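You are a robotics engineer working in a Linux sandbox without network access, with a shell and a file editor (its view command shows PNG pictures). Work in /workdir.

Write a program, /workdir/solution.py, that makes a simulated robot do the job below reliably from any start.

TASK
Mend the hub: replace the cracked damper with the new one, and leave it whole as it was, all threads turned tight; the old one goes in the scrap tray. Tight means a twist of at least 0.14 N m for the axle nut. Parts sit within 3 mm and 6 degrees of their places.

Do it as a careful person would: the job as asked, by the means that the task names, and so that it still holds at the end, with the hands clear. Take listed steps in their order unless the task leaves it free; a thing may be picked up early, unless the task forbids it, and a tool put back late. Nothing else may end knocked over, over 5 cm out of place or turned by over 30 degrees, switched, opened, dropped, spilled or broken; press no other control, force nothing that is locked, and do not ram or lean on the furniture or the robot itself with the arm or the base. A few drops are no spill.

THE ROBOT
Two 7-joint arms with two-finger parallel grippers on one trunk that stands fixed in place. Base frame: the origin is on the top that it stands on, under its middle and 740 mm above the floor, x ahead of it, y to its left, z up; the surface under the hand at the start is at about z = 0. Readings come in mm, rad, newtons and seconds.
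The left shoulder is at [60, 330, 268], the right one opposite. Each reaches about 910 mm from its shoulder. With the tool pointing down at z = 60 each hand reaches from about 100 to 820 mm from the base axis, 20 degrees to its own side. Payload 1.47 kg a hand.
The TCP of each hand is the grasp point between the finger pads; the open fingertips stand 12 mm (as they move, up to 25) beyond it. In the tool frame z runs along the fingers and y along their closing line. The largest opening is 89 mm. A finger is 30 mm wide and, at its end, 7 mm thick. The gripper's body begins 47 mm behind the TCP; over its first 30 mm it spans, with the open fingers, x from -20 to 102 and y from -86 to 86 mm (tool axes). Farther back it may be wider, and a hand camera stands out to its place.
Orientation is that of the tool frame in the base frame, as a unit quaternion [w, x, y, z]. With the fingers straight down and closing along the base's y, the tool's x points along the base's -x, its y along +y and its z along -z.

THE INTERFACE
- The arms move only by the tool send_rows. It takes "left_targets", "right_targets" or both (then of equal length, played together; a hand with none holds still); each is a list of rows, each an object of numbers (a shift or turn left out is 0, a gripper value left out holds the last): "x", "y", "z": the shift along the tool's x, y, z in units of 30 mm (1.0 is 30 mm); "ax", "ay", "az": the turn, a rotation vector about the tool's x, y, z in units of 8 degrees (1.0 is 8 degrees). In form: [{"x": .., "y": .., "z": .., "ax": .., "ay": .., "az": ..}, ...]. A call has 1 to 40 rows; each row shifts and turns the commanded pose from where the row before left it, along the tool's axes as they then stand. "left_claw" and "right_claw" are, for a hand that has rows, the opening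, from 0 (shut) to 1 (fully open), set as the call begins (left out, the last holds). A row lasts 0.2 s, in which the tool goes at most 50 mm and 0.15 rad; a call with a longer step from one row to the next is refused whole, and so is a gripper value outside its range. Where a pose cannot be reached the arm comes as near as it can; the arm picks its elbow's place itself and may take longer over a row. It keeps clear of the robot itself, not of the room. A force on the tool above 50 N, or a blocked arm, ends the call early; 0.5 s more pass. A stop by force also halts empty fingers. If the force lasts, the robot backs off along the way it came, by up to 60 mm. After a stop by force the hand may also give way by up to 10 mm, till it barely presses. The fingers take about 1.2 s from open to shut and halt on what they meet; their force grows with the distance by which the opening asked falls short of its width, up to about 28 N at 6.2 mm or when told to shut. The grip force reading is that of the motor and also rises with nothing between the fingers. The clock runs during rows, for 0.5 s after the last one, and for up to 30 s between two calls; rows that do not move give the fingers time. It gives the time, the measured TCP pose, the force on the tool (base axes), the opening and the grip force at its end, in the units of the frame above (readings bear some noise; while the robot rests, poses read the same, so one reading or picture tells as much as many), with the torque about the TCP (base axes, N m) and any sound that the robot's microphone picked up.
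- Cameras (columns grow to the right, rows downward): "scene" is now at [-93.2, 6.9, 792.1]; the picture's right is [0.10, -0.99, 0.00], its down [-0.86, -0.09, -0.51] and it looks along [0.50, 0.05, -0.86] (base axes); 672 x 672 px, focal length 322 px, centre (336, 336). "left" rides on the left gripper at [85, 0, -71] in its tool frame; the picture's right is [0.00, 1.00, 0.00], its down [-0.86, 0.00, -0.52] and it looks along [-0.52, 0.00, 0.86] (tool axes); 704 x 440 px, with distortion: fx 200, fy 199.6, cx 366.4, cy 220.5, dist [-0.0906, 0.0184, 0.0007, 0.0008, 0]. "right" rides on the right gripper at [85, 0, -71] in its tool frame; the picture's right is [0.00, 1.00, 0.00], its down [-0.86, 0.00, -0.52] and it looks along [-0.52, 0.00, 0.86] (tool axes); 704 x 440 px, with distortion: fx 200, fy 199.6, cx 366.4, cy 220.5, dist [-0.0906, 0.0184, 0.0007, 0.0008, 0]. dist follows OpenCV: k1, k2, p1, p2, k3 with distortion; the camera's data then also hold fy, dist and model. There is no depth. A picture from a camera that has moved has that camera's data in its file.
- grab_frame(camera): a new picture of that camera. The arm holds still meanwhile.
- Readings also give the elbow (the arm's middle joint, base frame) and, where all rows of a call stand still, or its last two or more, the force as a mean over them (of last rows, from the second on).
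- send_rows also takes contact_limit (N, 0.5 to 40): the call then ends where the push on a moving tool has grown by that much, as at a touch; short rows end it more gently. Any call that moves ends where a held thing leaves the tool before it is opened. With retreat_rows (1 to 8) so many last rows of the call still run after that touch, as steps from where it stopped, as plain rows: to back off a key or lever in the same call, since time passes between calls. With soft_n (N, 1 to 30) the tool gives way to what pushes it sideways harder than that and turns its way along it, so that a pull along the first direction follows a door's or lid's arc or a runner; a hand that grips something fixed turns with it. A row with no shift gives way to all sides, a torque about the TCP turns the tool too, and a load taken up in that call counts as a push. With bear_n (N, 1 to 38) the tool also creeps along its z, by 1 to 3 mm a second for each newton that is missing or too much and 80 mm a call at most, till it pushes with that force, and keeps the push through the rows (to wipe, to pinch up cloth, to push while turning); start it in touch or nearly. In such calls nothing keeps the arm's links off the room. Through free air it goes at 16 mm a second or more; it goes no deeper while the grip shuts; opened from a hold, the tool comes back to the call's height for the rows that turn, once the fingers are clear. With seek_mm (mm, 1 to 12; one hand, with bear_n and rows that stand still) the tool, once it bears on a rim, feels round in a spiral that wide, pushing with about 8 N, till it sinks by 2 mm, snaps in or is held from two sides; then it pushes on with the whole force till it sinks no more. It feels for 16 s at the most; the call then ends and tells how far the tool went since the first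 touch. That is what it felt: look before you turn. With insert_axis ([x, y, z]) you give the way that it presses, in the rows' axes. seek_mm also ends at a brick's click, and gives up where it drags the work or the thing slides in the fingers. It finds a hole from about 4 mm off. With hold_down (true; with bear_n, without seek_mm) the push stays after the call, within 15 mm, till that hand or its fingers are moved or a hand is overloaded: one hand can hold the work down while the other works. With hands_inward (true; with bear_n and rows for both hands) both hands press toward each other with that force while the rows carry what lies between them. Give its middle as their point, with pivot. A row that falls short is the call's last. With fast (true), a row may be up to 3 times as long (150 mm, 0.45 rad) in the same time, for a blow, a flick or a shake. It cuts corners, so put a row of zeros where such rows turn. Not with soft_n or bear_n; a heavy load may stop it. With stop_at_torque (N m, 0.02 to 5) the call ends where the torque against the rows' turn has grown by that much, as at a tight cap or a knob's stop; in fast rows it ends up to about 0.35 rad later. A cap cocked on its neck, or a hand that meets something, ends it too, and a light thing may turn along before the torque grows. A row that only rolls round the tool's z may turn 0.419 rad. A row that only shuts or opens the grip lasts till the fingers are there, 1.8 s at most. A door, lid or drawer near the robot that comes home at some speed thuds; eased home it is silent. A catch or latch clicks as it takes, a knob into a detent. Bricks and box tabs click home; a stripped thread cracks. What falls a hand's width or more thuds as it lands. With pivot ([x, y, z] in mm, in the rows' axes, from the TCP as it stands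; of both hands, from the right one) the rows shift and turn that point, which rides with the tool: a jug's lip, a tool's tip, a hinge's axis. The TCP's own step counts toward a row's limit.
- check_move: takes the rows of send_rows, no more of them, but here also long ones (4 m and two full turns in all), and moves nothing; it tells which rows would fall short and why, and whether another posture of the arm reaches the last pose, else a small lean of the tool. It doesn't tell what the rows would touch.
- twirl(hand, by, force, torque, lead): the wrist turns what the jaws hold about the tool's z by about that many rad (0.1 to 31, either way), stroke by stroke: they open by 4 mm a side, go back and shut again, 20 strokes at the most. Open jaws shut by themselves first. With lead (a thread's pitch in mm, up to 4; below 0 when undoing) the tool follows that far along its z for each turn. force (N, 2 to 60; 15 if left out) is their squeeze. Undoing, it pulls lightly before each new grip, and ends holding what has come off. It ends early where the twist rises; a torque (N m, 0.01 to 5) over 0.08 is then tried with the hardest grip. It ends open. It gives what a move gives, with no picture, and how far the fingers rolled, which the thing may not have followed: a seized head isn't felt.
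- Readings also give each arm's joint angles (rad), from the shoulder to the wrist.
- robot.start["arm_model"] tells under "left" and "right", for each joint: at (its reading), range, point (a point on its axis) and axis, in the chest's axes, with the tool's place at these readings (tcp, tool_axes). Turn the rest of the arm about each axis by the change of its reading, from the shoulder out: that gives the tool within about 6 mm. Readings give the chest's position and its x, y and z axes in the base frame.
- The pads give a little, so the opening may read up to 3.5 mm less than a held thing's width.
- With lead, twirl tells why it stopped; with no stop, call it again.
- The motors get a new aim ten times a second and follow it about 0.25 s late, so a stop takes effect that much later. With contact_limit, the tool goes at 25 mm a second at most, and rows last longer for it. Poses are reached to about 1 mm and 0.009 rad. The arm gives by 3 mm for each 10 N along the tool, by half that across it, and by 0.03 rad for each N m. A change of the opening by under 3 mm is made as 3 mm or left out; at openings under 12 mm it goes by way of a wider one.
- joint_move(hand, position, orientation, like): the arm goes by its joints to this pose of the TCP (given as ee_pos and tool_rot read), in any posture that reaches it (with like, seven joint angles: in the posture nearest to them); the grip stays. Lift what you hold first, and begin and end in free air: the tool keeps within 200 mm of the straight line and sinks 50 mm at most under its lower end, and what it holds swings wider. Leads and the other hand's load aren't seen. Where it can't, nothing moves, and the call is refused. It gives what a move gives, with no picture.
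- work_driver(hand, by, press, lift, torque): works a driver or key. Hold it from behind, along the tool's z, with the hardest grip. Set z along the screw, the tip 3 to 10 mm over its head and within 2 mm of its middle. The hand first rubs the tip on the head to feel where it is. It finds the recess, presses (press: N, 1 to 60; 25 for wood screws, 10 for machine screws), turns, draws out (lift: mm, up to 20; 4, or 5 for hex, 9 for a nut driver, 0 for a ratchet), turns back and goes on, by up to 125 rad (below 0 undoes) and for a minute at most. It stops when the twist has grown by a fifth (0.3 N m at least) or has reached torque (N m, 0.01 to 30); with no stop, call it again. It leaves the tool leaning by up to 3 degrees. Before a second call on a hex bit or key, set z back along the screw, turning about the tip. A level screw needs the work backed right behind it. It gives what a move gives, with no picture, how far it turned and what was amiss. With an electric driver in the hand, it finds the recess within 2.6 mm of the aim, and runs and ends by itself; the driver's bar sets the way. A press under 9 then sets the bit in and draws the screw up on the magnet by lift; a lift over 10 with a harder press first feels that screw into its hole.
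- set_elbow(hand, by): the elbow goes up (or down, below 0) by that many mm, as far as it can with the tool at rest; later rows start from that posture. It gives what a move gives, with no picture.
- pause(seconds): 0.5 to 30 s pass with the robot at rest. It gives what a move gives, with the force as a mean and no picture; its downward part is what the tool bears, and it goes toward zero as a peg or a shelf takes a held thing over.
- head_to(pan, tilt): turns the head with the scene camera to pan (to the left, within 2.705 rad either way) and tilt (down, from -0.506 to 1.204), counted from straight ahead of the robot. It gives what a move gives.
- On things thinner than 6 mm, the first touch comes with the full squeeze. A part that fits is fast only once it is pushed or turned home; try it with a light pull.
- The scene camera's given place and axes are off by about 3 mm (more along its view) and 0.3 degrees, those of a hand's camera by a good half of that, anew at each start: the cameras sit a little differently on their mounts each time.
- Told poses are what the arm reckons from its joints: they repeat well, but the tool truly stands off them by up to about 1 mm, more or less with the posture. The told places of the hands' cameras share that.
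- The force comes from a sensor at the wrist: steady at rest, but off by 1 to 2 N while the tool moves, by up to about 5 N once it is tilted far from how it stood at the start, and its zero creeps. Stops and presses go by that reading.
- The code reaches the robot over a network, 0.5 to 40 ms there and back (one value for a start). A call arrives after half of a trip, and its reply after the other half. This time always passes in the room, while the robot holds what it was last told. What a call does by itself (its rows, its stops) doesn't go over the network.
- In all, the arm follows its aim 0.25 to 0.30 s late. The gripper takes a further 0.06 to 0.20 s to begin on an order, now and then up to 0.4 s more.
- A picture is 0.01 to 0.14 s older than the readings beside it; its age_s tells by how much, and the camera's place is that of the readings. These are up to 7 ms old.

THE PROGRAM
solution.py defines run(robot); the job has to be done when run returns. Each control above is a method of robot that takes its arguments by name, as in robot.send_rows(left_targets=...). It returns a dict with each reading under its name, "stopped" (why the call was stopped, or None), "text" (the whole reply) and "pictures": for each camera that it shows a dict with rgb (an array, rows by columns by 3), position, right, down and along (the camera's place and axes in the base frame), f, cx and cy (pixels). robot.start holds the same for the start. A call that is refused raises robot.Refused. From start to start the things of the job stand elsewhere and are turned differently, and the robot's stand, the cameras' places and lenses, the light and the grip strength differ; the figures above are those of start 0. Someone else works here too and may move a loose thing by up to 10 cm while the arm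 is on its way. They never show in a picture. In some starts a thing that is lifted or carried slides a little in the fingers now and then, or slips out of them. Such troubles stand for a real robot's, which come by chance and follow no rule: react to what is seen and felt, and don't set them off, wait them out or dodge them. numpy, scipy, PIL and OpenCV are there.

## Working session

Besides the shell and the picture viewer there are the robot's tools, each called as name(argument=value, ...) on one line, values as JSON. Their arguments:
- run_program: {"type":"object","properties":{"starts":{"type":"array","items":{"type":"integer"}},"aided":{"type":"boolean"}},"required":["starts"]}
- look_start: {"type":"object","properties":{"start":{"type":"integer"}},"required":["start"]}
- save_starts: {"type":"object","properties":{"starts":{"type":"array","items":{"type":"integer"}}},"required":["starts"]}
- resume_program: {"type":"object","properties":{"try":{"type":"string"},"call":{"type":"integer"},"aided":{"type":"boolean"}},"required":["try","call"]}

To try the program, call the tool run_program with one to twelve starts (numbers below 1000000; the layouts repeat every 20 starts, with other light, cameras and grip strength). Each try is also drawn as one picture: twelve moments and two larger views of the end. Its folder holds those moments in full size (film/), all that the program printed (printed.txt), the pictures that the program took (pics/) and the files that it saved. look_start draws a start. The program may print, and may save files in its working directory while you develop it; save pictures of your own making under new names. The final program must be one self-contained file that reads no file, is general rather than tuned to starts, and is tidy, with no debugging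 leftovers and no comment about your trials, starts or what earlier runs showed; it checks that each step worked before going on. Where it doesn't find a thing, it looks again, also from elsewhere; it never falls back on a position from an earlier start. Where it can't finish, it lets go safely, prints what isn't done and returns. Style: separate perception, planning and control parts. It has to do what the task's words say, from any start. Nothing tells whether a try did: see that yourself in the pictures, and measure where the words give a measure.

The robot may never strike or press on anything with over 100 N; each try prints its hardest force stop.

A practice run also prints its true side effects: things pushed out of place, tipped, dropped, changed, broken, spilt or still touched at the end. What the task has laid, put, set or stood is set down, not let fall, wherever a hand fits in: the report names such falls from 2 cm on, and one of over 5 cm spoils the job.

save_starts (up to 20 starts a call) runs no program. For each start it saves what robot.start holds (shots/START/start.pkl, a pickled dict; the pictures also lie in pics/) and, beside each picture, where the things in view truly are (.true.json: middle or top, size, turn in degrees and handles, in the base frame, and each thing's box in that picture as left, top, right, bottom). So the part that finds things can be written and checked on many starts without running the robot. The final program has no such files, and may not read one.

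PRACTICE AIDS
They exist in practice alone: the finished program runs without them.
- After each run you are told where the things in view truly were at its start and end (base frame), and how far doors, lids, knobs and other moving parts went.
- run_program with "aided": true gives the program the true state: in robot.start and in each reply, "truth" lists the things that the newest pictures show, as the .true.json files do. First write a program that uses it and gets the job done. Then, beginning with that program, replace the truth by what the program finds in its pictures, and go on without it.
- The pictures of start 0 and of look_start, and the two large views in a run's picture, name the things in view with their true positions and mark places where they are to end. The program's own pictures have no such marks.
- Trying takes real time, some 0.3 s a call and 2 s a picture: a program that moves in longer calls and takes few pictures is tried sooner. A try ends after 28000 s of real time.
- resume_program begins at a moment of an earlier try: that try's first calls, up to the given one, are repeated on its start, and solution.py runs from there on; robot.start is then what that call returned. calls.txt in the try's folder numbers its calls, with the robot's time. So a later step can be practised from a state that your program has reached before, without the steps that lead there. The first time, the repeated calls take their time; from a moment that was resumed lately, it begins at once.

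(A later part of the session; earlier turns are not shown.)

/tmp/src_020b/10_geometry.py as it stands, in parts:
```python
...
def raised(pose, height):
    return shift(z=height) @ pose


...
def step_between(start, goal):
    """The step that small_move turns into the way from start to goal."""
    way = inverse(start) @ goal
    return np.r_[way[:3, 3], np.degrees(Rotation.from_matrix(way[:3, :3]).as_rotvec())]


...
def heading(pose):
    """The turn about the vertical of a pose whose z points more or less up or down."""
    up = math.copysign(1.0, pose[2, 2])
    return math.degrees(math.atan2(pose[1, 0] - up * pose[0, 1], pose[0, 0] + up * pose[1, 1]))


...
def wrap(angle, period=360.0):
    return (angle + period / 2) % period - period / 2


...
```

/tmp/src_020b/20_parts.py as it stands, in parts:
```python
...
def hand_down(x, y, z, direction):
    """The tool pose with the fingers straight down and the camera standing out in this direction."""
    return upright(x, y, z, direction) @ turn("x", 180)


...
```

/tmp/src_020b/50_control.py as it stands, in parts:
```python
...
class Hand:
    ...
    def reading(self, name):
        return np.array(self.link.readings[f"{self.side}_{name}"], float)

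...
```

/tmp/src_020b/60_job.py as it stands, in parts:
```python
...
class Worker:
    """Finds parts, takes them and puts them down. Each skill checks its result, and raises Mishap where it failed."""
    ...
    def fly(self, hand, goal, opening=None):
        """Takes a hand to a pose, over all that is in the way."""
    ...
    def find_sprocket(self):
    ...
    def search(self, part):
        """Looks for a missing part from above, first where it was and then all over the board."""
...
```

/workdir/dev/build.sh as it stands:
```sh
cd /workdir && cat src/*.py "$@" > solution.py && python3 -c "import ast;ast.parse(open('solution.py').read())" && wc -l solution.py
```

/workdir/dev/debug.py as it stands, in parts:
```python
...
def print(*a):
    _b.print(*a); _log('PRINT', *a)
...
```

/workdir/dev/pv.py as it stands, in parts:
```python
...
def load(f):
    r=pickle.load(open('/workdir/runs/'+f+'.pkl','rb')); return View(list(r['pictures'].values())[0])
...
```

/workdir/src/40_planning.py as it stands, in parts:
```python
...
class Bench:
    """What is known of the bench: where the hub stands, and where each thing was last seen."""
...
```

run_program(starts=[24,36,37,38], aided=true)

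```text
start 24: the program ran to its end; ended at 126 s after 71 calls; force stops 0; side effects: none; picture: runs/021_start24/film.png
truly, at the start (base frame, mm): damper middle [169.0, -70.0, 24.0], turned 136.0 degrees; sprocket carrier middle [234.0, -205.0, 119.0], turned -90.0 degrees; axle collar middle [234.0, -205.0, 156.0], turned -90.0 degrees; axle washer middle [234.0, -205.0, 166.0], turned -90.0 degrees; axle nut middle [234.0, -205.0, 174.0], turned -90.0 degrees; scrap tray top [322.0, 125.0, 16.0], turned -90.0 degrees; scrap tray middle [322.0, 125.0, 26.0], turned -90.0 degrees; wheel hub middle [234.0, -205.0, 98.0], turned -90.0 degrees; hub leaflet middle [577.0, -513.0, 133.0], turned -91.0 degrees; hub board middle [302.0, -205.0, 10.0], turned -90.0 degrees
truly, at the end (base frame, mm): damper middle [169.0, -70.0, 24.0], turned 136.0 degrees; sprocket carrier middle [234.0, -205.0, 119.0], turned -90.0 degrees; axle collar middle [234.0, -205.0, 156.0], turned -90.0 degrees; axle washer middle [234.0, -205.0, 166.0], turned -90.0 degrees; axle nut middle [234.0, -205.0, 174.0], turned -90.0 degrees; scrap tray top [322.0, 125.0, 16.0], turned -90.0 degrees; blue work t-shirt middle [268.0, 343.0, 43.0], its own corners (two of the hem, then the upper outer ends) [[385.0, 309.0, 2.0], [315.0, 450.0, 2.0], [264.0, 421.0, 9.0], [293.0, 301.0, 1.0]], the middle of its top edge [201.0, 447.0, 5.0], 12% lying open; hub leaflet middle [577.0, -513.0, 133.0], turned -91.0 degrees; wheel hub middle [234.0, -205.0, 98.0], turned -90.0 degrees; red bullet plug middle [102.0, 566.0, 6.0], turned 180.0 degrees; hub board middle [302.0, -205.0, 10.0], turned -90.0 degrees
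Mishap: the left hand did not get to its goal: out of reach.
Mishap: the left hand did not get to its goal: out of reach.
Mishap: the left hand did not get to its goal: out of reach.
Mishap: the left hand did not get to its goal: out of reach.
Mishap: the left hand did not get to its goal: out of reach.
Mishap: the left hand did not get to its goal: out of reach.
Mishap: the left hand did not get to its goal: out of reach.
Stopped: too many mishaps. Not done: find the hub; take off the axle nut; take off the washer; take off the collar; take off the sprocket carrier; find the cracked damper; put the cracked damper in the tray; fit the new damper; refit the sprocket carrier; refit the collar; refit the washer; refit and tighten the axle nut; check that the cracked damper is still in the tray; take the hands away.

start 36: the program ran to its end; ended at 792 s after 248 calls; force stops 0; side effects: none; picture: runs/021_start36/film.png
truly, at the start (base frame, mm): damper middle [344.0, -28.0, 24.0], turned -136.0 degrees; damper middle [256.0, -177.0, 100.0], turned 135.0 degrees; sprocket carrier middle [284.0, -205.0, 119.0], turned -90.0 degrees; axle collar middle [284.0, -205.0, 156.0], turned -90.0 degrees; axle washer middle [284.0, -205.0, 166.0], turned -90.0 degrees; axle nut middle [284.0, -205.0, 174.0], turned -90.0 degrees; scrap tray top [372.0, 125.0, 16.0], turned -90.0 degrees; wheel hub middle [284.0, -205.0, 98.0], turned -90.0 degrees; scrap tray middle [372.0, 125.0, 26.0], turned -90.0 degrees; hub board middle [352.0, -205.0, 10.0], turned -90.0 degrees
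truly, at the end (base frame, mm): damper middle [312.0, -177.0, 100.0], turned 45.0 degrees; damper middle [255.0, -177.0, 100.0], turned 136.0 degrees; sprocket carrier middle [284.0, -206.0, 119.0], turned -89.0 degrees; axle collar middle [284.0, -206.0, 156.0], turned -99.0 degrees; axle washer middle [284.0, -206.0, 166.0], turned 122.0 degrees; axle nut middle [284.0, -205.0, 174.0], turned -18.0 degrees; cracked damper middle [372.0, 128.0, 28.0], turned -90.0 degrees; scrap tray top [372.0, 125.0, 16.0], turned -90.0 degrees; blue work t-shirt middle [318.0, 343.0, 43.0], its own corners (two of the hem, then the upper outer ends) [[435.0, 309.0, 2.0], [364.0, 451.0, 2.0], [314.0, 421.0, 9.0], [343.0, 301.0, 1.0]], the middle of its top edge [251.0, 447.0, 5.0], 12% lying open; red bullet plug middle [152.0, 566.0, 6.0], turned -180.0 degrees; wheel hub middle [284.0, -205.0, 98.0], turned -90.0 degrees; hub leaflet middle [630.0, -529.0, 133.0], turned -86.0 degrees; hub board middle [352.0, -205.0, 10.0], turned -90.0 degrees
Mishap: the new damper slipped out of the fingers.
Mishap: the sprocket carrier slipped out of the fingers.

start 37: the program ran to its end; ended at 671 s after 208 calls; force stops 0; side effects: none; picture: runs/021_start37/film.png
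truly, at the start (base frame, mm): damper middle [306.0, 41.0, 24.0], turned -3.0 degrees; sprocket carrier middle [284.0, -155.0, 119.0], turned -90.0 degrees; axle collar middle [284.0, -155.0, 156.0], turned -90.0 degrees; axle washer middle [284.0, -155.0, 166.0], turned -90.0 degrees; axle nut middle [284.0, -155.0, 174.0], turned -90.0 degrees; scrap tray top [372.0, 175.0, 16.0], turned -90.0 degrees; wheel hub middle [284.0, -155.0, 98.0], turned -90.0 degrees; hub board middle [352.0, -155.0, 10.0], turned -90.0 degrees; scrap tray middle [372.0, 175.0, 26.0], turned -90.0 degrees; hub leaflet middle [621.0, -483.0, 133.0], turned -88.0 degrees
truly, at the end (base frame, mm): damper middle [312.0, -126.0, 100.0], turned 45.0 degrees; damper middle [255.0, -127.0, 100.0], turned 135.0 degrees; sprocket carrier middle [283.0, -155.0, 119.0], turned -90.0 degrees; axle collar middle [284.0, -155.0, 156.0], turned -87.0 degrees; axle washer middle [283.0, -155.0, 166.0], turned -120.0 degrees; axle nut middle [284.0, -155.0, 174.0], turned 38.0 degrees; cracked damper middle [375.0, 177.0, 28.0], turned -89.0 degrees; scrap tray top [372.0, 175.0, 16.0], turned -90.0 degrees; blue work t-shirt middle [318.0, 393.0, 43.0], its own corners (two of the hem, then the upper outer ends) [[434.0, 359.0, 2.0], [364.0, 501.0, 2.0], [314.0, 471.0, 9.0], [343.0, 351.0, 1.0]], the middle of its top edge [251.0, 497.0, 5.0], 12% lying open; hub leaflet middle [621.0, -483.0, 133.0], turned -88.0 degrees; red bullet plug middle [152.0, 616.0, 6.0], turned -180.0 degrees; wheel hub middle [284.0, -155.0, 98.0], turned -90.0 degrees; scrap tray middle [372.0, 175.0, 26.0], turned -90.0 degrees; hub board middle [352.0, -155.0, 10.0], turned -90.0 degrees

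start 38: the program ran to its end; ended at 676 s after 212 calls; force stops 0; side effects: none; picture: runs/021_start38/film.png
truly, at the start (base frame, mm): damper middle [315.0, 28.0, 24.0], turned -56.0 degrees; sprocket carrier middle [284.0, -155.0, 119.0], turned -90.0 degrees; axle collar middle [284.0, -155.0, 156.0], turned -90.0 degrees; axle washer middle [284.0, -155.0, 166.0], turned -90.0 degrees; axle nut middle [284.0, -155.0, 174.0], turned -90.0 degrees; scrap tray top [372.0, 175.0, 16.0], turned -90.0 degrees; scrap tray middle [372.0, 175.0, 26.0], turned -90.0 degrees; wheel hub middle [284.0, -155.0, 98.0], turned -90.0 degrees; hub board middle [352.0, -155.0, 10.0], turned -90.0 degrees; hub leaflet middle [636.0, -461.0, 133.0], turned -91.0 degrees; blue work t-shirt middle [318.0, 393.0, 43.0], its own corners (two of the hem, then the upper outer ends) [[434.0, 359.0, 2.0], [364.0, 501.0, 2.0], [314.0, 471.0, 9.0], [343.0, 351.0, 1.0]], the middle of its top edge [251.0, 497.0, 5.0], 12% lying open
truly, at the end (base frame, mm): damper middle [312.0, -127.0, 100.0], turned 45.0 degrees; damper middle [255.0, -127.0, 100.0], turned 136.0 degrees; sprocket carrier middle [285.0, -155.0, 119.0], turned -89.0 degrees; axle collar middle [285.0, -155.0, 156.0], turned -82.0 degrees; axle washer middle [285.0, -155.0, 166.0], turned -89.0 degrees; axle nut middle [284.0, -155.0, 174.0], turned 37.0 degrees; cracked damper middle [375.0, 179.0, 28.0], turned -91.0 degrees; scrap tray top [372.0, 175.0, 16.0], turned -90.0 degrees; blue work t-shirt middle [318.0, 393.0, 43.0], its own corners (two of the hem, then the upper outer ends) [[434.0, 359.0, 2.0], [364.0, 501.0, 2.0], [314.0, 471.0, 9.0], [343.0, 351.0, 1.0]], the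 middle of its top edge [251.0, 497.0, 5.0], 12% lying open; red bullet plug middle [152.0, 616.0, 6.0], turned -180.0 degrees; hub leaflet middle [636.0, -461.0, 133.0], turned -91.0 degrees; wheel hub middle [284.0, -155.0, 98.0], turned -90.0 degrees; scrap tray middle [372.0, 175.0, 26.0], turned -90.0 degrees; hub board middle [352.0, -155.0, 10.0], turned -90.0 degrees
```

```bash
cd /workdir; head -40 runs/021_start24/log.txt | cut -c1-260; echo; head -14 runs/020_start24/log.txt | cut -c1-260; echo; head -14 runs/021_start36/log.txt | cut -c1-260
```

```text
[0] ===== find the hub
[0] look 1 right (401.3,-529.1,398.6 h179.9 t0.0)
[0] find sprocket carrier near (330.0,-264.6,92.0 h0.0 t0.0) 330 -> (232.9,-202.5,92.2 h0.1 t0.0) m 0.65 tint [0.1  0.05] TRUE 234,-205,92/119 h-90 t0
[6]    . send_ r 24  (309.8,-460.0,329.2 h-0.2 t0.4) F [0.2, -0.4, 0.1] Tz 0.0 w 88.8 j7 -0.5 elb [-69, -268, 529]  
[10]    . send_ l 14 {'left_claw': 1.0} (232.8,-202.3,300.6 h-72.2 t0.3) F [-0.2, -0.1, 0.3] Tz 0.0 w 88.8 j7 0.0 elb [116, 207, 533]  
[10] look 2 left (232.8,-202.3,300.6 h-72.2 t0.3)
[13]    . send_ l 14 {'left_claw': 1.0} (232.6,-202.8,214.1 h38.1 t0.2) F [0.1, 0.2, 0.0] Tz 0.0 w 88.8 j7 1.9 elb [108, 199, 531]  
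[13] look 3 left (232.6,-202.8,214.1 h38.1 t0.2)
[17]    . send_ l 16 {'left_claw': 1.0} (206.2,-121.1,215.0 h-72.3 t0.2) F [0.1, -0.1, -0.2] Tz 0.0 w 88.8 j7 0.0 elb [80, 273, 560]  
[17] look 4 left (206.2,-121.1,215.0 h-72.3 t0.2)
[19]    . send_ l 14 {'left_claw': 1.0} (222.1,-168.5,215.6 h-135.3 t0.2) F [0.0, 0.1, 0.2] Tz 0.0 w 88.8 j7 -1.1 elb [104, 231, 545]  ['left hand out of reach, approached as far as the arm can: row 9 (row 9: the arm would meet the other']
[19] PRINT Mishap: the left hand did not get to its goal: out of reach.
[22]    . send_ l 12 {'left_claw': 1.0} (189.9,-128.6,223.6 h-59.7 t0.1) F [-0.1, -0.2, -0.1] Tz 0.0 w 88.8 j7 0.3 elb [78, 272, 560]  
[22] look 5 left (189.9,-128.6,223.6 h-59.7 t0.1)
[22] hub True (233.9,-206.5,0.0 h0.1 t0.0) m 0.73 [([234.0, -205.0], -90.0)]
[22] ===== find the hub
[22] saved state at call 11 step 0
[22] look 6 right (310.1,-460.0,329.3 h-0.3 t0.3)
[22] find sprocket carrier near (330.0,-230.0,92.0 h0.0 t0.0) 330 -> (233.8,-205.4,92.2 h-0.0 t0.0) m 0.59 tint [0.1  0.06] TRUE 234,-205,92/119 h-90 t0
[26]    . send_ l 5 {'left_claw': 1.0} (233.5,-204.5,300.9 h-71.8 t0.3) F [0.2, -0.1, -0.3] Tz -0.01 w 88.8 j7 0.0 elb [114, 206, 533]  
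[26] look 7 left (233.5,-204.5,300.9 h-71.8 t0.3)
[29]    . send_ l 14 {'left_claw': 1.0} (233.3,-204.5,215.4 h37.8 t0.2) F [0.0, -0.1, 0.0] Tz -0.01 w 88.8 j7 1.9 elb [102, 195, 530]  
[29] look 8 left (233.3,-204.5,215.4 h37.8 t0.2)
[32]    . send_ l 14 {'left_claw': 1.0} (207.1,-123.7,215.2 h-72.2 t0.2) F [-0.2, 0.0, 0.0] Tz -0.01 w 88.8 j7 0.0 elb [81, 271, 559]  
[32] look 9 left (207.1,-123.7,215.2 h-72.2 t0.2)
[35]    . send_ l 14 {'left_claw': 1.0} (223.3,-171.7,214.8 h-136.3 t0.3) F [0.0, 0.2, 0.2] Tz 0.0 w 88.8 j7 -1.1 elb [102, 227, 544]  ['left hand out of reach, approached as far as the arm can: row 9 (row 9: the arm would meet the other']
[35] PRINT Mishap: the left hand did not get to its goal: out of reach.
[39]    . send_ l 12 {'left_claw': 1.0} (191.8,-132.5,225.1 h-60.3 t0.3) F [0.2, 0.1, -0.1] Tz 0.0 w 88.8 j7 0.2 elb [79, 269, 559]  
[39] look 10 left (191.8,-132.5,225.1 h-60.3 t0.3)
[39] hub True (233.8,-206.2,0.0 h-0.0 t0.0) m 0.77 [([234.0, -205.0], -90.0)]
[39] ===== find the hub
[39] saved state at call 21 step 0
[39] look 11 right (310.1,-460.0,329.3 h-0.3 t0.3)
[39] find sprocket carrier near (330.0,-230.0,92.0 h0.0 t0.0) 330 -> (233.9,-205.4,92.1 h-0.1 t0.0) m 0.58 tint [0.1  0.06] TRUE 234,-205,92/119 h-90 t0
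[42]    . send_ l 5 {'left_claw': 1.0} (233.1,-204.6,301.0 h-71.9 t0.4) F [-0.1, 0.2, 0.1] Tz -0.01 w 88.8 j7 0.0 elb [110, 206, 534]  
[42] look 12 left (233.1,-204.6,301.0 h-71.9 t0.4)
[46]    . send_ l 14 {'left_claw': 1.0} (233.2,-205.3,215.4 h37.9 t0.3) F [0.0, 0.1, -0.2] Tz -0.01 w 88.8 j7 1.9 elb [99, 193, 529]  
[46] look 13 left (233.2,-205.3,215.4 h37.9 t0.3)
[49]    . send_ l 14 {'left_claw': 1.0} (207.1,-124.4,214.8 h-72.0 t0.4) F [0.1, 0.2, -0.2] Tz -0.01 w 88.8 j7 0.0 elb [80, 271, 559]  
[49] look 14 left (207.1,-124.4,214.8 h-72.0 t0.4)

[0] ===== find the hub
[0] look 1 right (401.3,-529.1,398.6 h179.9 t0.0)
[0] find sprocket carrier near (330.0,-264.6,92.0 h0.0 t0.0) 330 -> (232.9,-202.5,92.2 h0.1 t0.0) m 0.65 tint [0.1  0.05] TRUE 234,-205,92/119 h-90 t0
[8]    . send_ r 30  (320.1,-400.4,329.4 h45.0 t0.0) F [0.1, 0.0, 0.3] Tz -0.01 w 88.8 j7 -1.0 elb [-92, -304, 523]  
[11]    . send_ l 14 {'left_claw': 1.0} (232.5,-202.7,301.0 h-72.2 t0.2) F [0.0, 0.2, 0.2] Tz -0.01 w 88.8 j7 0.1 elb [116, 207, 533]  
[11] look 2 left (232.5,-202.7,301.0 h-72.2 t0.2)
[14]    . send_ l 14 {'left_claw': 1.0} (232.4,-202.0,214.3 h37.9 t0.2) F [0.2, 0.3, -0.1] Tz 0.01 w 88.8 j7 1.9 elb [108, 199, 531]  
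[14] look 3 left (232.4,-202.0,214.3 h37.9 t0.2)
[18]    . send_ l 16 {'left_claw': 1.0} (205.9,-121.8,214.7 h-72.2 t0.4) F [0.1, -0.2, -0.2] Tz 0.0 w 88.8 j7 0.0 elb [80, 273, 559]  
[18] look 4 left (205.9,-121.8,214.7 h-72.2 t0.4)
[22]    . send_ l 16 {'left_claw': 1.0} (233.5,-203.5,215.8 h178.1 t0.4) F [-0.3, -0.3, 0.1] Tz 0.0 w 88.8 j7 -1.8 elb [126, 203, 529]  
[22] look 5 left (233.5,-203.5,215.8 h178.1 t0.4)
[26]    . send_ l 14 {'left_claw': 1.0} (233.3,-202.6,214.4 h-71.9 t0.3) F [0.1, 0.2, -0.2] Tz 0.0 w 88.8 j7 0.0 elb [108, 198, 531]  
[26] look 6 left (233.3,-202.6,214.4 h-71.9 t0.3)

[0] ===== find the hub
[0] look 1 right (332.6,-321.2,376.8 h-179.9 t0.2)
[0] find sprocket carrier near (330.0,-160.6,92.0 h0.0 t0.0) 330 -> (284.8,-204.8,91.9 h-0.1 t0.0) m 0.61 tint [0.09 0.06] TRUE 284,-205,92/119 h-90 t0
[3]    . set_e r 0 {'by': 200} (332.5,-321.4,376.5 h-179.9 t0.2) F [-0.1, 0.0, 0.0] Tz 0.0 w 88.9 j7 -3.0 elb [-80, -365, 529]  ['right hand out of reach, approached as far as the arm can: row 1']
[8]    . send_ r 24  (309.4,-460.3,330.7 h0.1 t0.4) F [0.0, -0.1, 0.0] Tz 0.0 w 88.9 j7 -0.6 elb [-47, -233, 528]  
[12]    . send_ l 16 {'left_claw': 1.0} (284.8,-204.6,299.8 h-67.2 t0.1) F [-0.4, -0.1, 0.0] Tz 0.0 w 88.9 j7 0.1 elb [148, 199, 520]  
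[12] look 2 left (284.8,-204.6,299.8 h-67.2 t0.1)
[15]    . send_ l 14 {'left_claw': 1.0} (284.4,-205.1,214.1 h42.8 t0.3) F [0.2, 0.3, -0.1] Tz 0.01 w 88.9 j7 2.0 elb [135, 189, 519]  
[15] look 3 left (284.4,-205.1,214.1 h42.8 t0.3)
[19]    . send_ l 16 {'left_claw': 1.0} (251.9,-126.5,214.5 h-67.2 t0.2) F [-0.1, 0.1, 0.0] Tz 0.0 w 88.9 j7 0.0 elb [100, 260, 555]  
[19] look 4 left (251.9,-126.5,214.5 h-67.2 t0.2)
[23]    . send_ l 16 {'left_claw': 1.0} (283.6,-204.8,214.6 h-177.6 t0.2) F [0.0, 0.0, -0.3] Tz -0.01 w 88.9 j7 -1.8 elb [168, 201, 514]  
[23] look 5 left (283.6,-204.8,214.6 h-177.6 t0.2)
[27]    . send_ l 16 {'left_claw': 1.0} (284.9,-204.6,215.1 h-67.0 t0.1) F [0.2, 0.2, 0.1] Tz 0.0 w 88.9 j7 0.1 elb [144, 194, 519]  
```

```bash
cd /workdir; ls runs/021_start24 | head -30; sed -n 1,14p runs/021_start24/calls.txt | cut -c1-400; grep -h "meet the" runs/*/log.txt | cut -c1-260 | head -30; python3 - <<'E'
import pickle,numpy as np
d=pickle.load(open('/workdir/shots/0/start.pkl','rb'))
for k,v in d['arm_model']['right'].items(): print(k,np.round(v,2).tolist())
E
```

```text
calls.txt
film
film.png
log.txt
pics
printed.txt
solution.py
state0011.pkl
state0021.pkl
state0031.pkl
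state0041.pkl
state0051.pkl
state0061.pkl
v001.pkl
v002.pkl
v003.pkl
v004.pkl
v005.pkl
v006.pkl
v007.pkl
v008.pkl
v009.pkl
v010.pkl
v011.pkl
v012.pkl
v013.pkl
v014.pkl
v015.pkl
v016.pkl
v017.pkl
1 0.1 s grab_frame
2 6.3 s send_rows
3 9.7 s send_rows
4 9.7 s grab_frame
5 13.1 s send_rows
6 13.1 s grab_frame
7 16.9 s send_rows
8 16.9 s grab_frame
9 19.3 s send_rows
10 22.3 s send_rows
11 22.4 s grab_frame
12 22.4 s grab_frame
13 25.6 s send_rows
14 25.7 s grab_frame
[681]    . send_ l 33 {'left_claw': 1.0} (131.6,-189.1,210.9 h-98.8 t0.4) F [0.1, -0.7, 0.4] Tz 0.01 w 88.9 j7 0.0 elb [173, 230, 524]  ['left hand out of reach, approached as far as the arm can: row 23 (row 23: the arm would meet the oth']
[840]    . send_ l 19 {'left_claw': 1.0} (104.5,-120.5,194.3 h-137.8 t0.2) F [0.4, -0.6, 0.1] Tz 0.01 w 88.9 j7 -0.9 elb [63, 283, 562]  ['left hand out of reach, approached as far as the arm can: row 15 (row 15: the arm would meet the oth']
[886]    . send_ l 19 {'left_claw': 1.0} (104.5,-119.6,194.6 h-137.7 t0.1) F [0.1, -0.5, 0.2] Tz 0.01 w 88.9 j7 -0.9 elb [63, 284, 562]  ['left hand out of reach, approached as far as the arm can: row 15 (row 15: the arm would meet the oth']
[934]    . send_ l 19 {'left_claw': 1.0} (105.7,-118.3,195.6 h-137.3 t0.2) F [0.1, -0.2, 0.3] Tz 0.01 w 88.9 j7 -0.9 elb [60, 284, 562]  ['left hand out of reach, approached as far as the arm can: row 15 (row 15: the arm would meet the oth']
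[980]    . send_ l 19 {'left_claw': 1.0} (102.6,-119.3,195.1 h-137.4 t0.2) F [0.5, 0.1, 0.3] Tz 0.01 w 88.9 j7 -0.9 elb [60, 284, 562]  ['left hand out of reach, approached as far as the arm can: row 15 (row 15: the arm would meet the oth']
[17]    . send_ l 16 {'left_claw': 1.0} (215.1,-148.2,214.3 h-109.5 t0.1) F [0.3, 0.2, 0.1] Tz 0.0 w 88.9 j7 -0.6 elb [92, 248, 552]  ['left hand out of reach, approached as far as the arm can: row 8 (row 8: the arm would meet the other']
[35]    . send_ l 16 {'left_claw': 1.0} (216.2,-148.2,214.5 h-109.7 t0.1) F [0.0, 0.2, 0.0] Tz 0.0 w 88.9 j7 -0.6 elb [91, 247, 552]  ['left hand out of reach, approached as far as the arm can: row 8 (row 8: the arm would meet the other']
[52]    . send_ l 14 {'left_claw': 1.0} (215.4,-148.1,214.8 h-109.7 t0.1) F [-0.1, 0.2, 0.2] Tz -0.01 w 88.9 j7 -0.6 elb [90, 247, 552]  ['left hand out of reach, approached as far as the arm can: row 6 (row 6: the arm would meet the other']
[69]    . send_ l 14 {'left_claw': 1.0} (215.6,-148.7,214.9 h-110.1 t0.2) F [-0.2, -0.3, -0.1] Tz 0.0 w 88.9 j7 -0.7 elb [90, 247, 552]  ['left hand out of reach, approached as far as the arm can: row 6 (row 6: the arm would meet the other']
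[86]    . send_ l 14 {'left_claw': 1.0} (215.7,-148.1,214.8 h-110.0 t0.3) F [-0.2, -0.1, -0.1] Tz -0.01 w 88.9 j7 -0.7 elb [90, 247, 552]  ['left hand out of reach, approached as far as the arm can: row 6 (row 6: the arm would meet the other']
[103]    . send_ l 16 {'left_claw': 1.0} (215.0,-147.7,214.8 h-109.4 t0.1) F [0.0, -0.1, -0.3] Tz -0.01 w 88.9 j7 -0.6 elb [90, 248, 553]  ['left hand out of reach, approached as far as the arm can: row 8 (row 8: the arm would meet the other']
[120]    . send_ l 16 {'left_claw': 1.0} (215.6,-148.2,215.1 h-110.0 t0.3) F [-0.1, 0.2, -0.1] Tz 0.0 w 88.9 j7 -0.7 elb [90, 247, 552]  ['left hand out of reach, approached as far as the arm can: row 8 (row 8: the arm would meet the other']
[670]    . send_ r 21  (231.0,-206.9,210.1 h157.6 t4.7) F [-0.2, 0.4, 0.0] Tz 0.0 w 35.5 j7 3.1 elb [-126, -98, 284]  ['right hand out of reach, approached as far as the arm can: row 20 (row 20: the arm would meet the ro']
[865]    . send_ l 20 {'left_claw': 1.0} (178.1,-169.1,212.3 h-137.7 t0.3) F [0.0, -0.7, 0.0] Tz -0.02 w 88.8 j7 -1.1 elb [58, 229, 548]  ['left hand out of reach, approached as far as the arm can: row 13 (row 13: the arm would meet the oth']
[342]    . send_ l 17 {'left_claw': 0.9101123595505618} (196.6,-194.1,201.6 h-134.6 t0.4) F [-0.2, -0.6, -0.3] Tz 0.0 w 80.8 j7 -0.9 elb [123, 214, 535]  ['left hand out of reach, approached as far as the arm can: row 16 (row 16: the arm would meet the oth']
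[337]    . send_ l 17 {'left_claw': 0.9101123595505618} (196.3,-193.9,190.3 h-134.7 t0.3) F [0.2, 0.4, 0.5] Tz 0.01 w 80.7 j7 -0.9 elb [137, 216, 532]  ['left hand out of reach, approached as far as the arm can: row 17 (row 17: the arm would meet the oth']
[420]    . send_ r 16 {'right_claw': 1.0} (208.4,193.0,229.3 h88.5 t0.3) F [0.5, -0.3, 0.3] Tz 0.0 w 88.8 j7 -0.2 elb [114, -218, 539]  ['right hand out of reach, approached as far as the arm can: row 16 (row 16: the arm would meet the ot']
[19]    . send_ l 14 {'left_claw': 1.0} (222.1,-168.5,215.6 h-135.3 t0.2) F [0.0, 0.1, 0.2] Tz 0.0 w 88.8 j7 -1.1 elb [104, 231, 545]  ['left hand out of reach, approached as far as the arm can: row 9 (row 9: the arm would meet the other']
[35]    . send_ l 14 {'left_claw': 1.0} (223.3,-171.7,214.8 h-136.3 t0.3) F [0.0, 0.2, 0.2] Tz 0.0 w 88.8 j7 -1.1 elb [102, 227, 544]  ['left hand out of reach, approached as far as the arm can: row 9 (row 9: the arm would meet the other']
[52]    . send_ l 16 {'left_claw': 1.0} (222.1,-171.3,215.1 h-135.6 t0.2) F [0.0, -0.3, -0.1] Tz -0.01 w 88.8 j7 -1.1 elb [98, 228, 545]  ['left hand out of reach, approached as far as the arm can: row 11 (row 11: the arm would meet the oth']
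[70]    . send_ l 16 {'left_claw': 1.0} (223.5,-171.6,214.6 h-135.7 t0.3) F [0.1, -0.1, 0.3] Tz -0.01 w 88.8 j7 -1.1 elb [96, 225, 544]  ['left hand out of reach, approached as far as the arm can: row 11 (row 11: the arm would meet the oth']
[86]    . send_ l 16 {'left_claw': 1.0} (222.1,-171.1,215.1 h-135.2 t0.2) F [0.1, 0.2, 0.3] Tz 0.0 w 88.8 j7 -1.1 elb [91, 226, 545]  ['left hand out of reach, approached as far as the arm can: row 11 (row 11: the arm would meet the oth']
[103]    . send_ l 16 {'left_claw': 1.0} (223.1,-171.7,214.8 h-135.4 t0.1) F [0.0, 0.2, -0.1] Tz -0.01 w 88.8 j7 -1.1 elb [88, 223, 544]  ['left hand out of reach, approached as far as the arm can: row 11 (row 11: the arm would meet the oth']
[119]    . send_ l 14 {'left_claw': 1.0} (222.9,-171.6,215.2 h-136.1 t0.1) F [0.0, 0.2, -0.1] Tz 0.0 w 88.8 j7 -1.1 elb [84, 223, 545]  ['left hand out of reach, approached as far as the arm can: row 9 (row 9: the arm would meet the other']
at [1.21, -0.49, -0.48, 1.92, -0.22, 1.65, -2.38]
range [[-3.05, 3.05], [-2.02, 2.06], [-3.05, 3.05], [-0.05, 3.16], [-3.05, 3.05], [-1.66, 3.11], [-3.05, 3.05]]
point [[60.0, -330.0, 0.0], [60.0, -330.0, 0.0], [11.7, -457.8, 259.2], [48.9, -427.9, 280.9], [303.5, -209.6, 385.1], [303.5, -209.6, 385.1], [358.7, -157.3, 288.1]]
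axis [[0.0, 0.0, 1.0], [-0.94, 0.35, 0.0], [-0.16, -0.44, 0.88], [-0.68, 0.7, 0.22], [0.72, 0.69, 0.08], [-0.69, 0.73, 0.0], [0.0, 0.0, -1.0]]Traceback (most recent call last):
  File "<stdin>", line 3, in <module>
    return _wrapfunc(a, 'round', decimals=decimals, out=out)
    return _wrapit(obj, method, *args, **kwds)
    result = getattr(arr, method)(*args, **kwds)
numpy._core._exceptions._UFuncOutputCastingError: Cannot cast ufunc 'multiply' output from dtype('float64') to dtype('bool') with casting rule 'same_kind'
```

View /workdir/runs/021_start24/film.png

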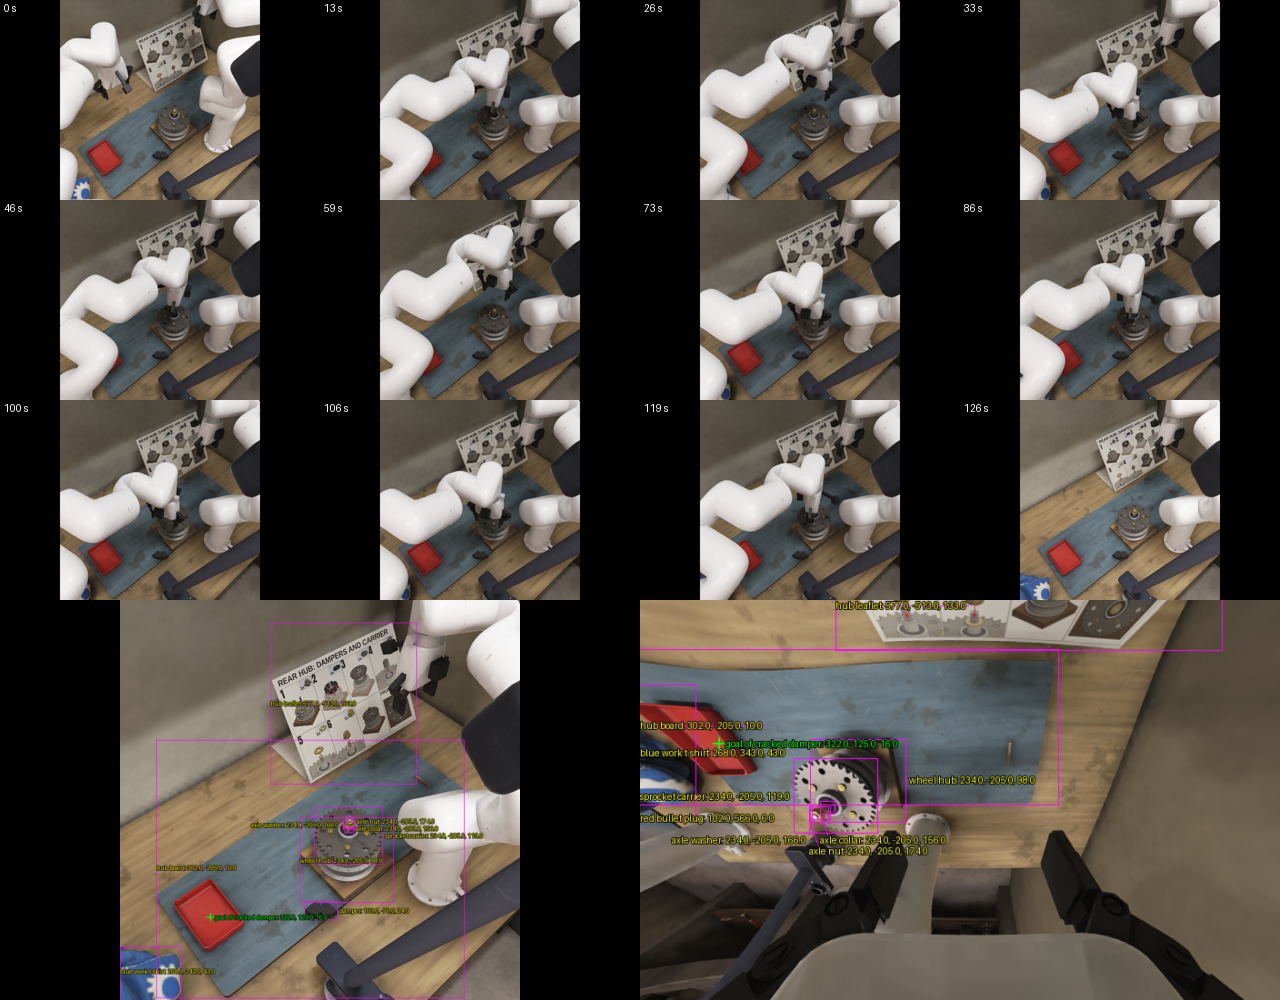

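```bash
cd /workdir; grep -l check_move dev/*.py; grep -h -B3 -A6 check_move dev/e*.py | head -60; grep -rh "check_move" runs/*/calls.txt | head -2
```

```text
dev/e3.py
    L.move([hx,hy,215],down(90)); L.snap('hub3')
    L.move([hx,hy+150,260],down(90))
    Rr=Rot.from_euler('x',-75,degrees=True).as_matrix()@down(-90)
    print(robot.check_move(left_targets=L.rows([hx,hy+100,230],Rr))['text'])
93 303.0 s check_move
```

```bash
cd /workdir; grep -rh -A6 "row" runs/00*/printed.txt | grep -i -E "short|reach|meet" | head -5 | cut -c1-400
cat > dev/e13.py <<'E'

def run(robot):
    w = Worker(robot); right, left = w.hands
    hub = raised(w.find_sprocket(), -92); w.bench = Bench(hub, [h.shoulder for h in w.hands])
    out = open('map.txt', 'w')
    first = True
    for idle, busy, s in ((right, left, -1), (left, right, 1)):
        for x, y, z, h in ((250, 130, 330, 0), (260, 70, 330, -45), (260, 0, 330, 60), (120, 260, 330, 60), (-20, 280, 330, 90), (330, 130, 380, 20)):
            w.fly(busy, hand_down(300, -s * 100, 330, 0))
            try: w.fly(idle, hand_down(60 + x, s * (330 + y), z, s * h))
            except Mishap as m: print(m)
            print(idle.side, (x, y, z, h), 'elbow', idle.reading('elbow'), 'joints', idle.reading('joint angles'), file=out)
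            for zz in (215, 60):
                for away in (0, 100):
                    line = []
                    for b in (15, 35, 55, 75):
                        d = np.array([math.cos(math.radians(b)), -s * math.sin(math.radians(b))])
                        head = math.degrees(math.atan2(-d[1], -d[0]))
                        head = head - s * away
                        P = lambda r: hand_down(*(idle.shoulder[:2] + r * d), zz, head)
                        steps, cur = [], busy.aim
                        mid = hand_down(*P(360)[:2, 3], 300, heading(cur) + wrap(head - heading(cur)) / 2)
                        for q in [mid, P(360)] + [P(r) for r in range(350, 50, -10)]:
                            st = step_between(cur, q); cur = q
                            steps.append(dict(zip(("x", "y", "z", "ax", "ay", "az"), np.r_[st[:3] / 30, st[3:] / 8].tolist())))
                        t = robot.check_move(**{busy.side + '_targets': steps})['text']
                        if first: print(t); first = False
                        import re
                        m = re.search(r'rows? (\d+)', t)
                        line.append((b, 380 - 10 * int(m.group(1)) if m else None, 'other' in t))
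                    print('   z', zz, 'away', away, line, file=out); out.flush()
            if idle is left and x == 260 and y == 70: return
E
sh dev/build.sh dev/e13.py
```

```text
every row is in reach
1603 solution.py
```

run_program(starts=[24], aided=true)

```text
start 24: the program ran to its end; ended at 49 s after 145 calls; force stops 0; side effects: none; picture: runs/022_start24/film.png
truly, at the start (base frame, mm): damper middle [169.0, -70.0, 24.0], turned 136.0 degrees; sprocket carrier middle [234.0, -205.0, 119.0], turned -90.0 degrees; axle collar middle [234.0, -205.0, 156.0], turned -90.0 degrees; axle washer middle [234.0, -205.0, 166.0], turned -90.0 degrees; axle nut middle [234.0, -205.0, 174.0], turned -90.0 degrees; scrap tray top [322.0, 125.0, 16.0], turned -90.0 degrees; scrap tray middle [322.0, 125.0, 26.0], turned -90.0 degrees; wheel hub middle [234.0, -205.0, 98.0], turned -90.0 degrees; hub leaflet middle [577.0, -513.0, 133.0], turned -91.0 degrees; hub board middle [302.0, -205.0, 10.0], turned -90.0 degrees
truly, at the end (base frame, mm): damper middle [169.0, -70.0, 24.0], turned 136.0 degrees; sprocket carrier middle [234.0, -205.0, 119.0], turned -90.0 degrees; axle collar middle [234.0, -205.0, 156.0], turned -90.0 degrees; axle washer middle [234.0, -205.0, 166.0], turned -90.0 degrees; axle nut middle [234.0, -205.0, 174.0], turned -90.0 degrees; scrap tray top [322.0, 125.0, 16.0], turned -90.0 degrees; blue work t-shirt middle [268.0, 343.0, 43.0], its own corners (two of the hem, then the upper outer ends) [[385.0, 309.0, 2.0], [315.0, 450.0, 2.0], [264.0, 421.0, 9.0], [293.0, 301.0, 1.0]], the middle of its top edge [201.0, 447.0, 5.0], 12% lying open; wheel hub middle [234.0, -205.0, 98.0], turned -90.0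 degrees; hub board middle [302.0, -205.0, 10.0], turned -90.0 degrees; scrap tray middle [322.0, 125.0, 26.0], turned -90.0 degrees; yellow bullet plug middle [174.0, 566.0, 6.0], turned 180.0 degrees; green bullet plug middle [210.0, 596.0, 6.0], turned 180.0 degrees; red bullet plug middle [102.0, 566.0, 6.0], turned 180.0 degrees
left hand would fall short: row 20, 21, 22, 23, 24, 25, 26, 27, 28, 29, 30, 31, 32 (row 20: the arm would meet the other arm; short by 7.0 mm and 0.0 rad; no clear posture reaches the last pose from here)
```

```bash
cd /workdir; cat runs/022_start24/map.txt
```

```text
right (250, 130, 330, 0) elbow [ -69.2 -269.2  529. ] joints [-0.45  -0.677 -0.019  2.337 -0.012  1.478 -0.466]
   z 215 away 0 [(15, 180, True), (35, 210, True), (55, 230, True), (75, 250, True)]
   z 215 away 100 [(15, 150, True), (35, 170, True), (55, 210, True), (75, 220, True)]
   z 60 away 0 [(15, 170, False), (35, 170, False), (55, 170, True), (75, 170, True)]
   z 60 away 100 [(15, 150, True), (35, 150, True), (55, 170, True), (75, 170, True)]
right (260, 70, 330, -45) elbow [ -92.1 -305.   523.1] joints [-0.183 -0.719 -0.051  2.36  -0.038  1.501 -1.005]
   z 215 away 0 [(15, 170, True), (35, 180, True), (55, 210, True), (75, 240, True)]
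   z 215 away 100 [(15, 140, True), (35, 160, True), (55, 180, True), (75, 210, True)]
   z 60 away 0 [(15, 170, False), (35, 170, False), (55, 170, False), (75, 170, True)]
   z 60 away 100 [(15, 150, True), (35, 150, False), (55, 150, True), (75, 170, True)]
right (260, 0, 330, 60) elbow [ -77.1 -199.   498.1] joints [-0.656 -0.85   0.408  2.365  0.3    1.583  0.674]
   z 215 away 0 [(15, 340, True), (35, 220, True), (55, 240, True), (75, 250, True)]
   z 215 away 100 [(15, 340, True), (35, 200, True), (55, 220, True), (75, 220, True)]
   z 60 away 0 [(15, 170, True), (35, 170, False), (55, 170, True), (75, 180, True)]
   z 60 away 100 [(15, 290, True), (35, 160, True), (55, 170, True), (75, 180, True)]
right (120, 260, 330, 60) elbow [ -41.9 -230.1  528.9] joints [-0.846 -0.672 -0.199  2.321 -0.124  1.489  0.058]
   z 215 away 0 [(15, 210, True), (35, 240, True), (55, 250, True), (75, 240, True)]
   z 215 away 100 [(15, 180, True), (35, 210, True), (55, 220, True), (75, 210, True)]
   z 60 away 0 [(15, 170, True), (35, 170, True), (55, 180, True), (75, 180, True)]
   z 60 away 100 [(15, 160, True), (35, 170, True), (55, 170, True), (75, 180, True)]
right (-20, 280, 330, 90) elbow [ -31.1 -195.   516.9] joints [-1.093 -0.742 -0.368  2.325 -0.243  1.531  0.216]
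   z 215 away 0 [(15, 230, True), (35, 250, True), (55, 250, True), (75, 260, True)]
   z 215 away 100 [(15, 200, True), (35, 220, True), (55, 220, True), (75, 220, True)]
   z 60 away 0 [(15, 170, True), (35, 170, True), (55, 180, True), (75, 190, True)]
   z 60 away 100 [(15, 360, False), (35, 170, True), (55, 180, True), (75, 190, True)]
right (330, 130, 380, 20) elbow [   6.  -289.9  558. ] joints [-0.539 -0.403  0.122  1.998  0.047  1.548 -0.08 ]
   z 215 away 0 [(15, 180, True), (35, 220, True), (55, 240, True), (75, 240, True)]
   z 215 away 100 [(15, 160, True), (35, 180, True), (55, 210, True), (75, 220, True)]
   z 60 away 0 [(15, 170, False), (35, 170, False), (55, 170, True), (75, 170, True)]
   z 60 away 100 [(15, 150, True), (35, 150, True), (55, 170, True), (75, 170, True)]
left (250, 130, 330, 0) elbow [-102.9  376.1  513.1] joints [ 0.148 -0.763 -0.414  2.323 -0.283  1.538 -0.15 ]
   z 215 away 0 [(15, 160, True), (35, 170, True), (55, 180, True), (75, 210, True)]
   z 215 away 100 [(15, 150, True), (35, 140, True), (55, 160, True), (75, 190, False)]
   z 60 away 0 [(15, 170, False), (35, 170, False), (55, 170, False), (75, 160, True)]
   z 60 away 100 [(15, 150, False), (35, 150, False), (55, 150, False), (75, 150, True)]
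left (260, 70, 330, -45) elbow [-98.9 420.  502.8] joints [ 0.396 -0.819 -0.419  2.346 -0.302  1.567 -0.682]
   z 215 away 0 [(15, 170, True), (35, 160, True), (55, 170, True), (75, 190, True)]
   z 215 away 100 [(15, 150, True), (35, 140, True), (55, 140, True), (75, 170, False)]
   z 60 away 0 [(15, 170, False), (35, 170, False), (55, 170, False), (75, 160, False)]
   z 60 away 100 [(15, 150, False), (35, 150, False), (55, 150, False), (75, 140, False)]
```

```bash
cd /workdir; grep -h -A1 -E "send_.*out of reach" runs/01[0-9]*/log.txt runs/02*/log.txt | grep -v "^--" | awk '/send_.*out of reach/{if(p)print "NOMISHAP", p; p=$0; next} {if(p && $0 !~ /PRINT/) print "NOMISHAP", p; p=""}' | cut -c1-280 | head; echo; grep -h -E "send_ [lr] 40 " runs/02[01]*/log.txt | wc -l;  grep -h -E "send_ [lr] " runs/02[01]*/log.txt | wc -l; grep -h -o -E "\[['\"].*\]$" runs/019*/log.txt runs/02[01]*/log.txt | sed -E 's/[0-9.-]+/N/g' | sort | uniq -c | sort -rn | head -30 | cut -c1-220
```

```text
6
2282
    110 ['fingers rolled: N', 'strokes: N']
    109 ['right hand out of reach, approached as far as the arm can: row N']
     34 ['left hand out of reach, approached as far as the arm can: row N']
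     26 ['fingers rolled: N', 'strokes: N', 'stopped: it has come off its thread and is still held']
     23 ['the right tool went since the first touch: [N, N, N]']
     19 ['heard: thud']
     16 ['fingers rolled: N', 'strokes: N', 'stopped: the twist at the wrist rose to the torque asked for']
     12 ['left hand out of reach, approached as far as the arm can: row N (row N: the arm would meet the oth']
     10 ['left hand out of reach, approached as far as the arm can: row N (row N: the arm would meet the other']
      1 ['the left tool went since the first touch: [N, N, N]']
      1 ['right hand out of reach, approached as far as the arm can: row N (row N: the arm would meet the ro']
      1 ['right hand out of reach, approached as far as the arm can: row N (row N: the arm would meet the ot']
```

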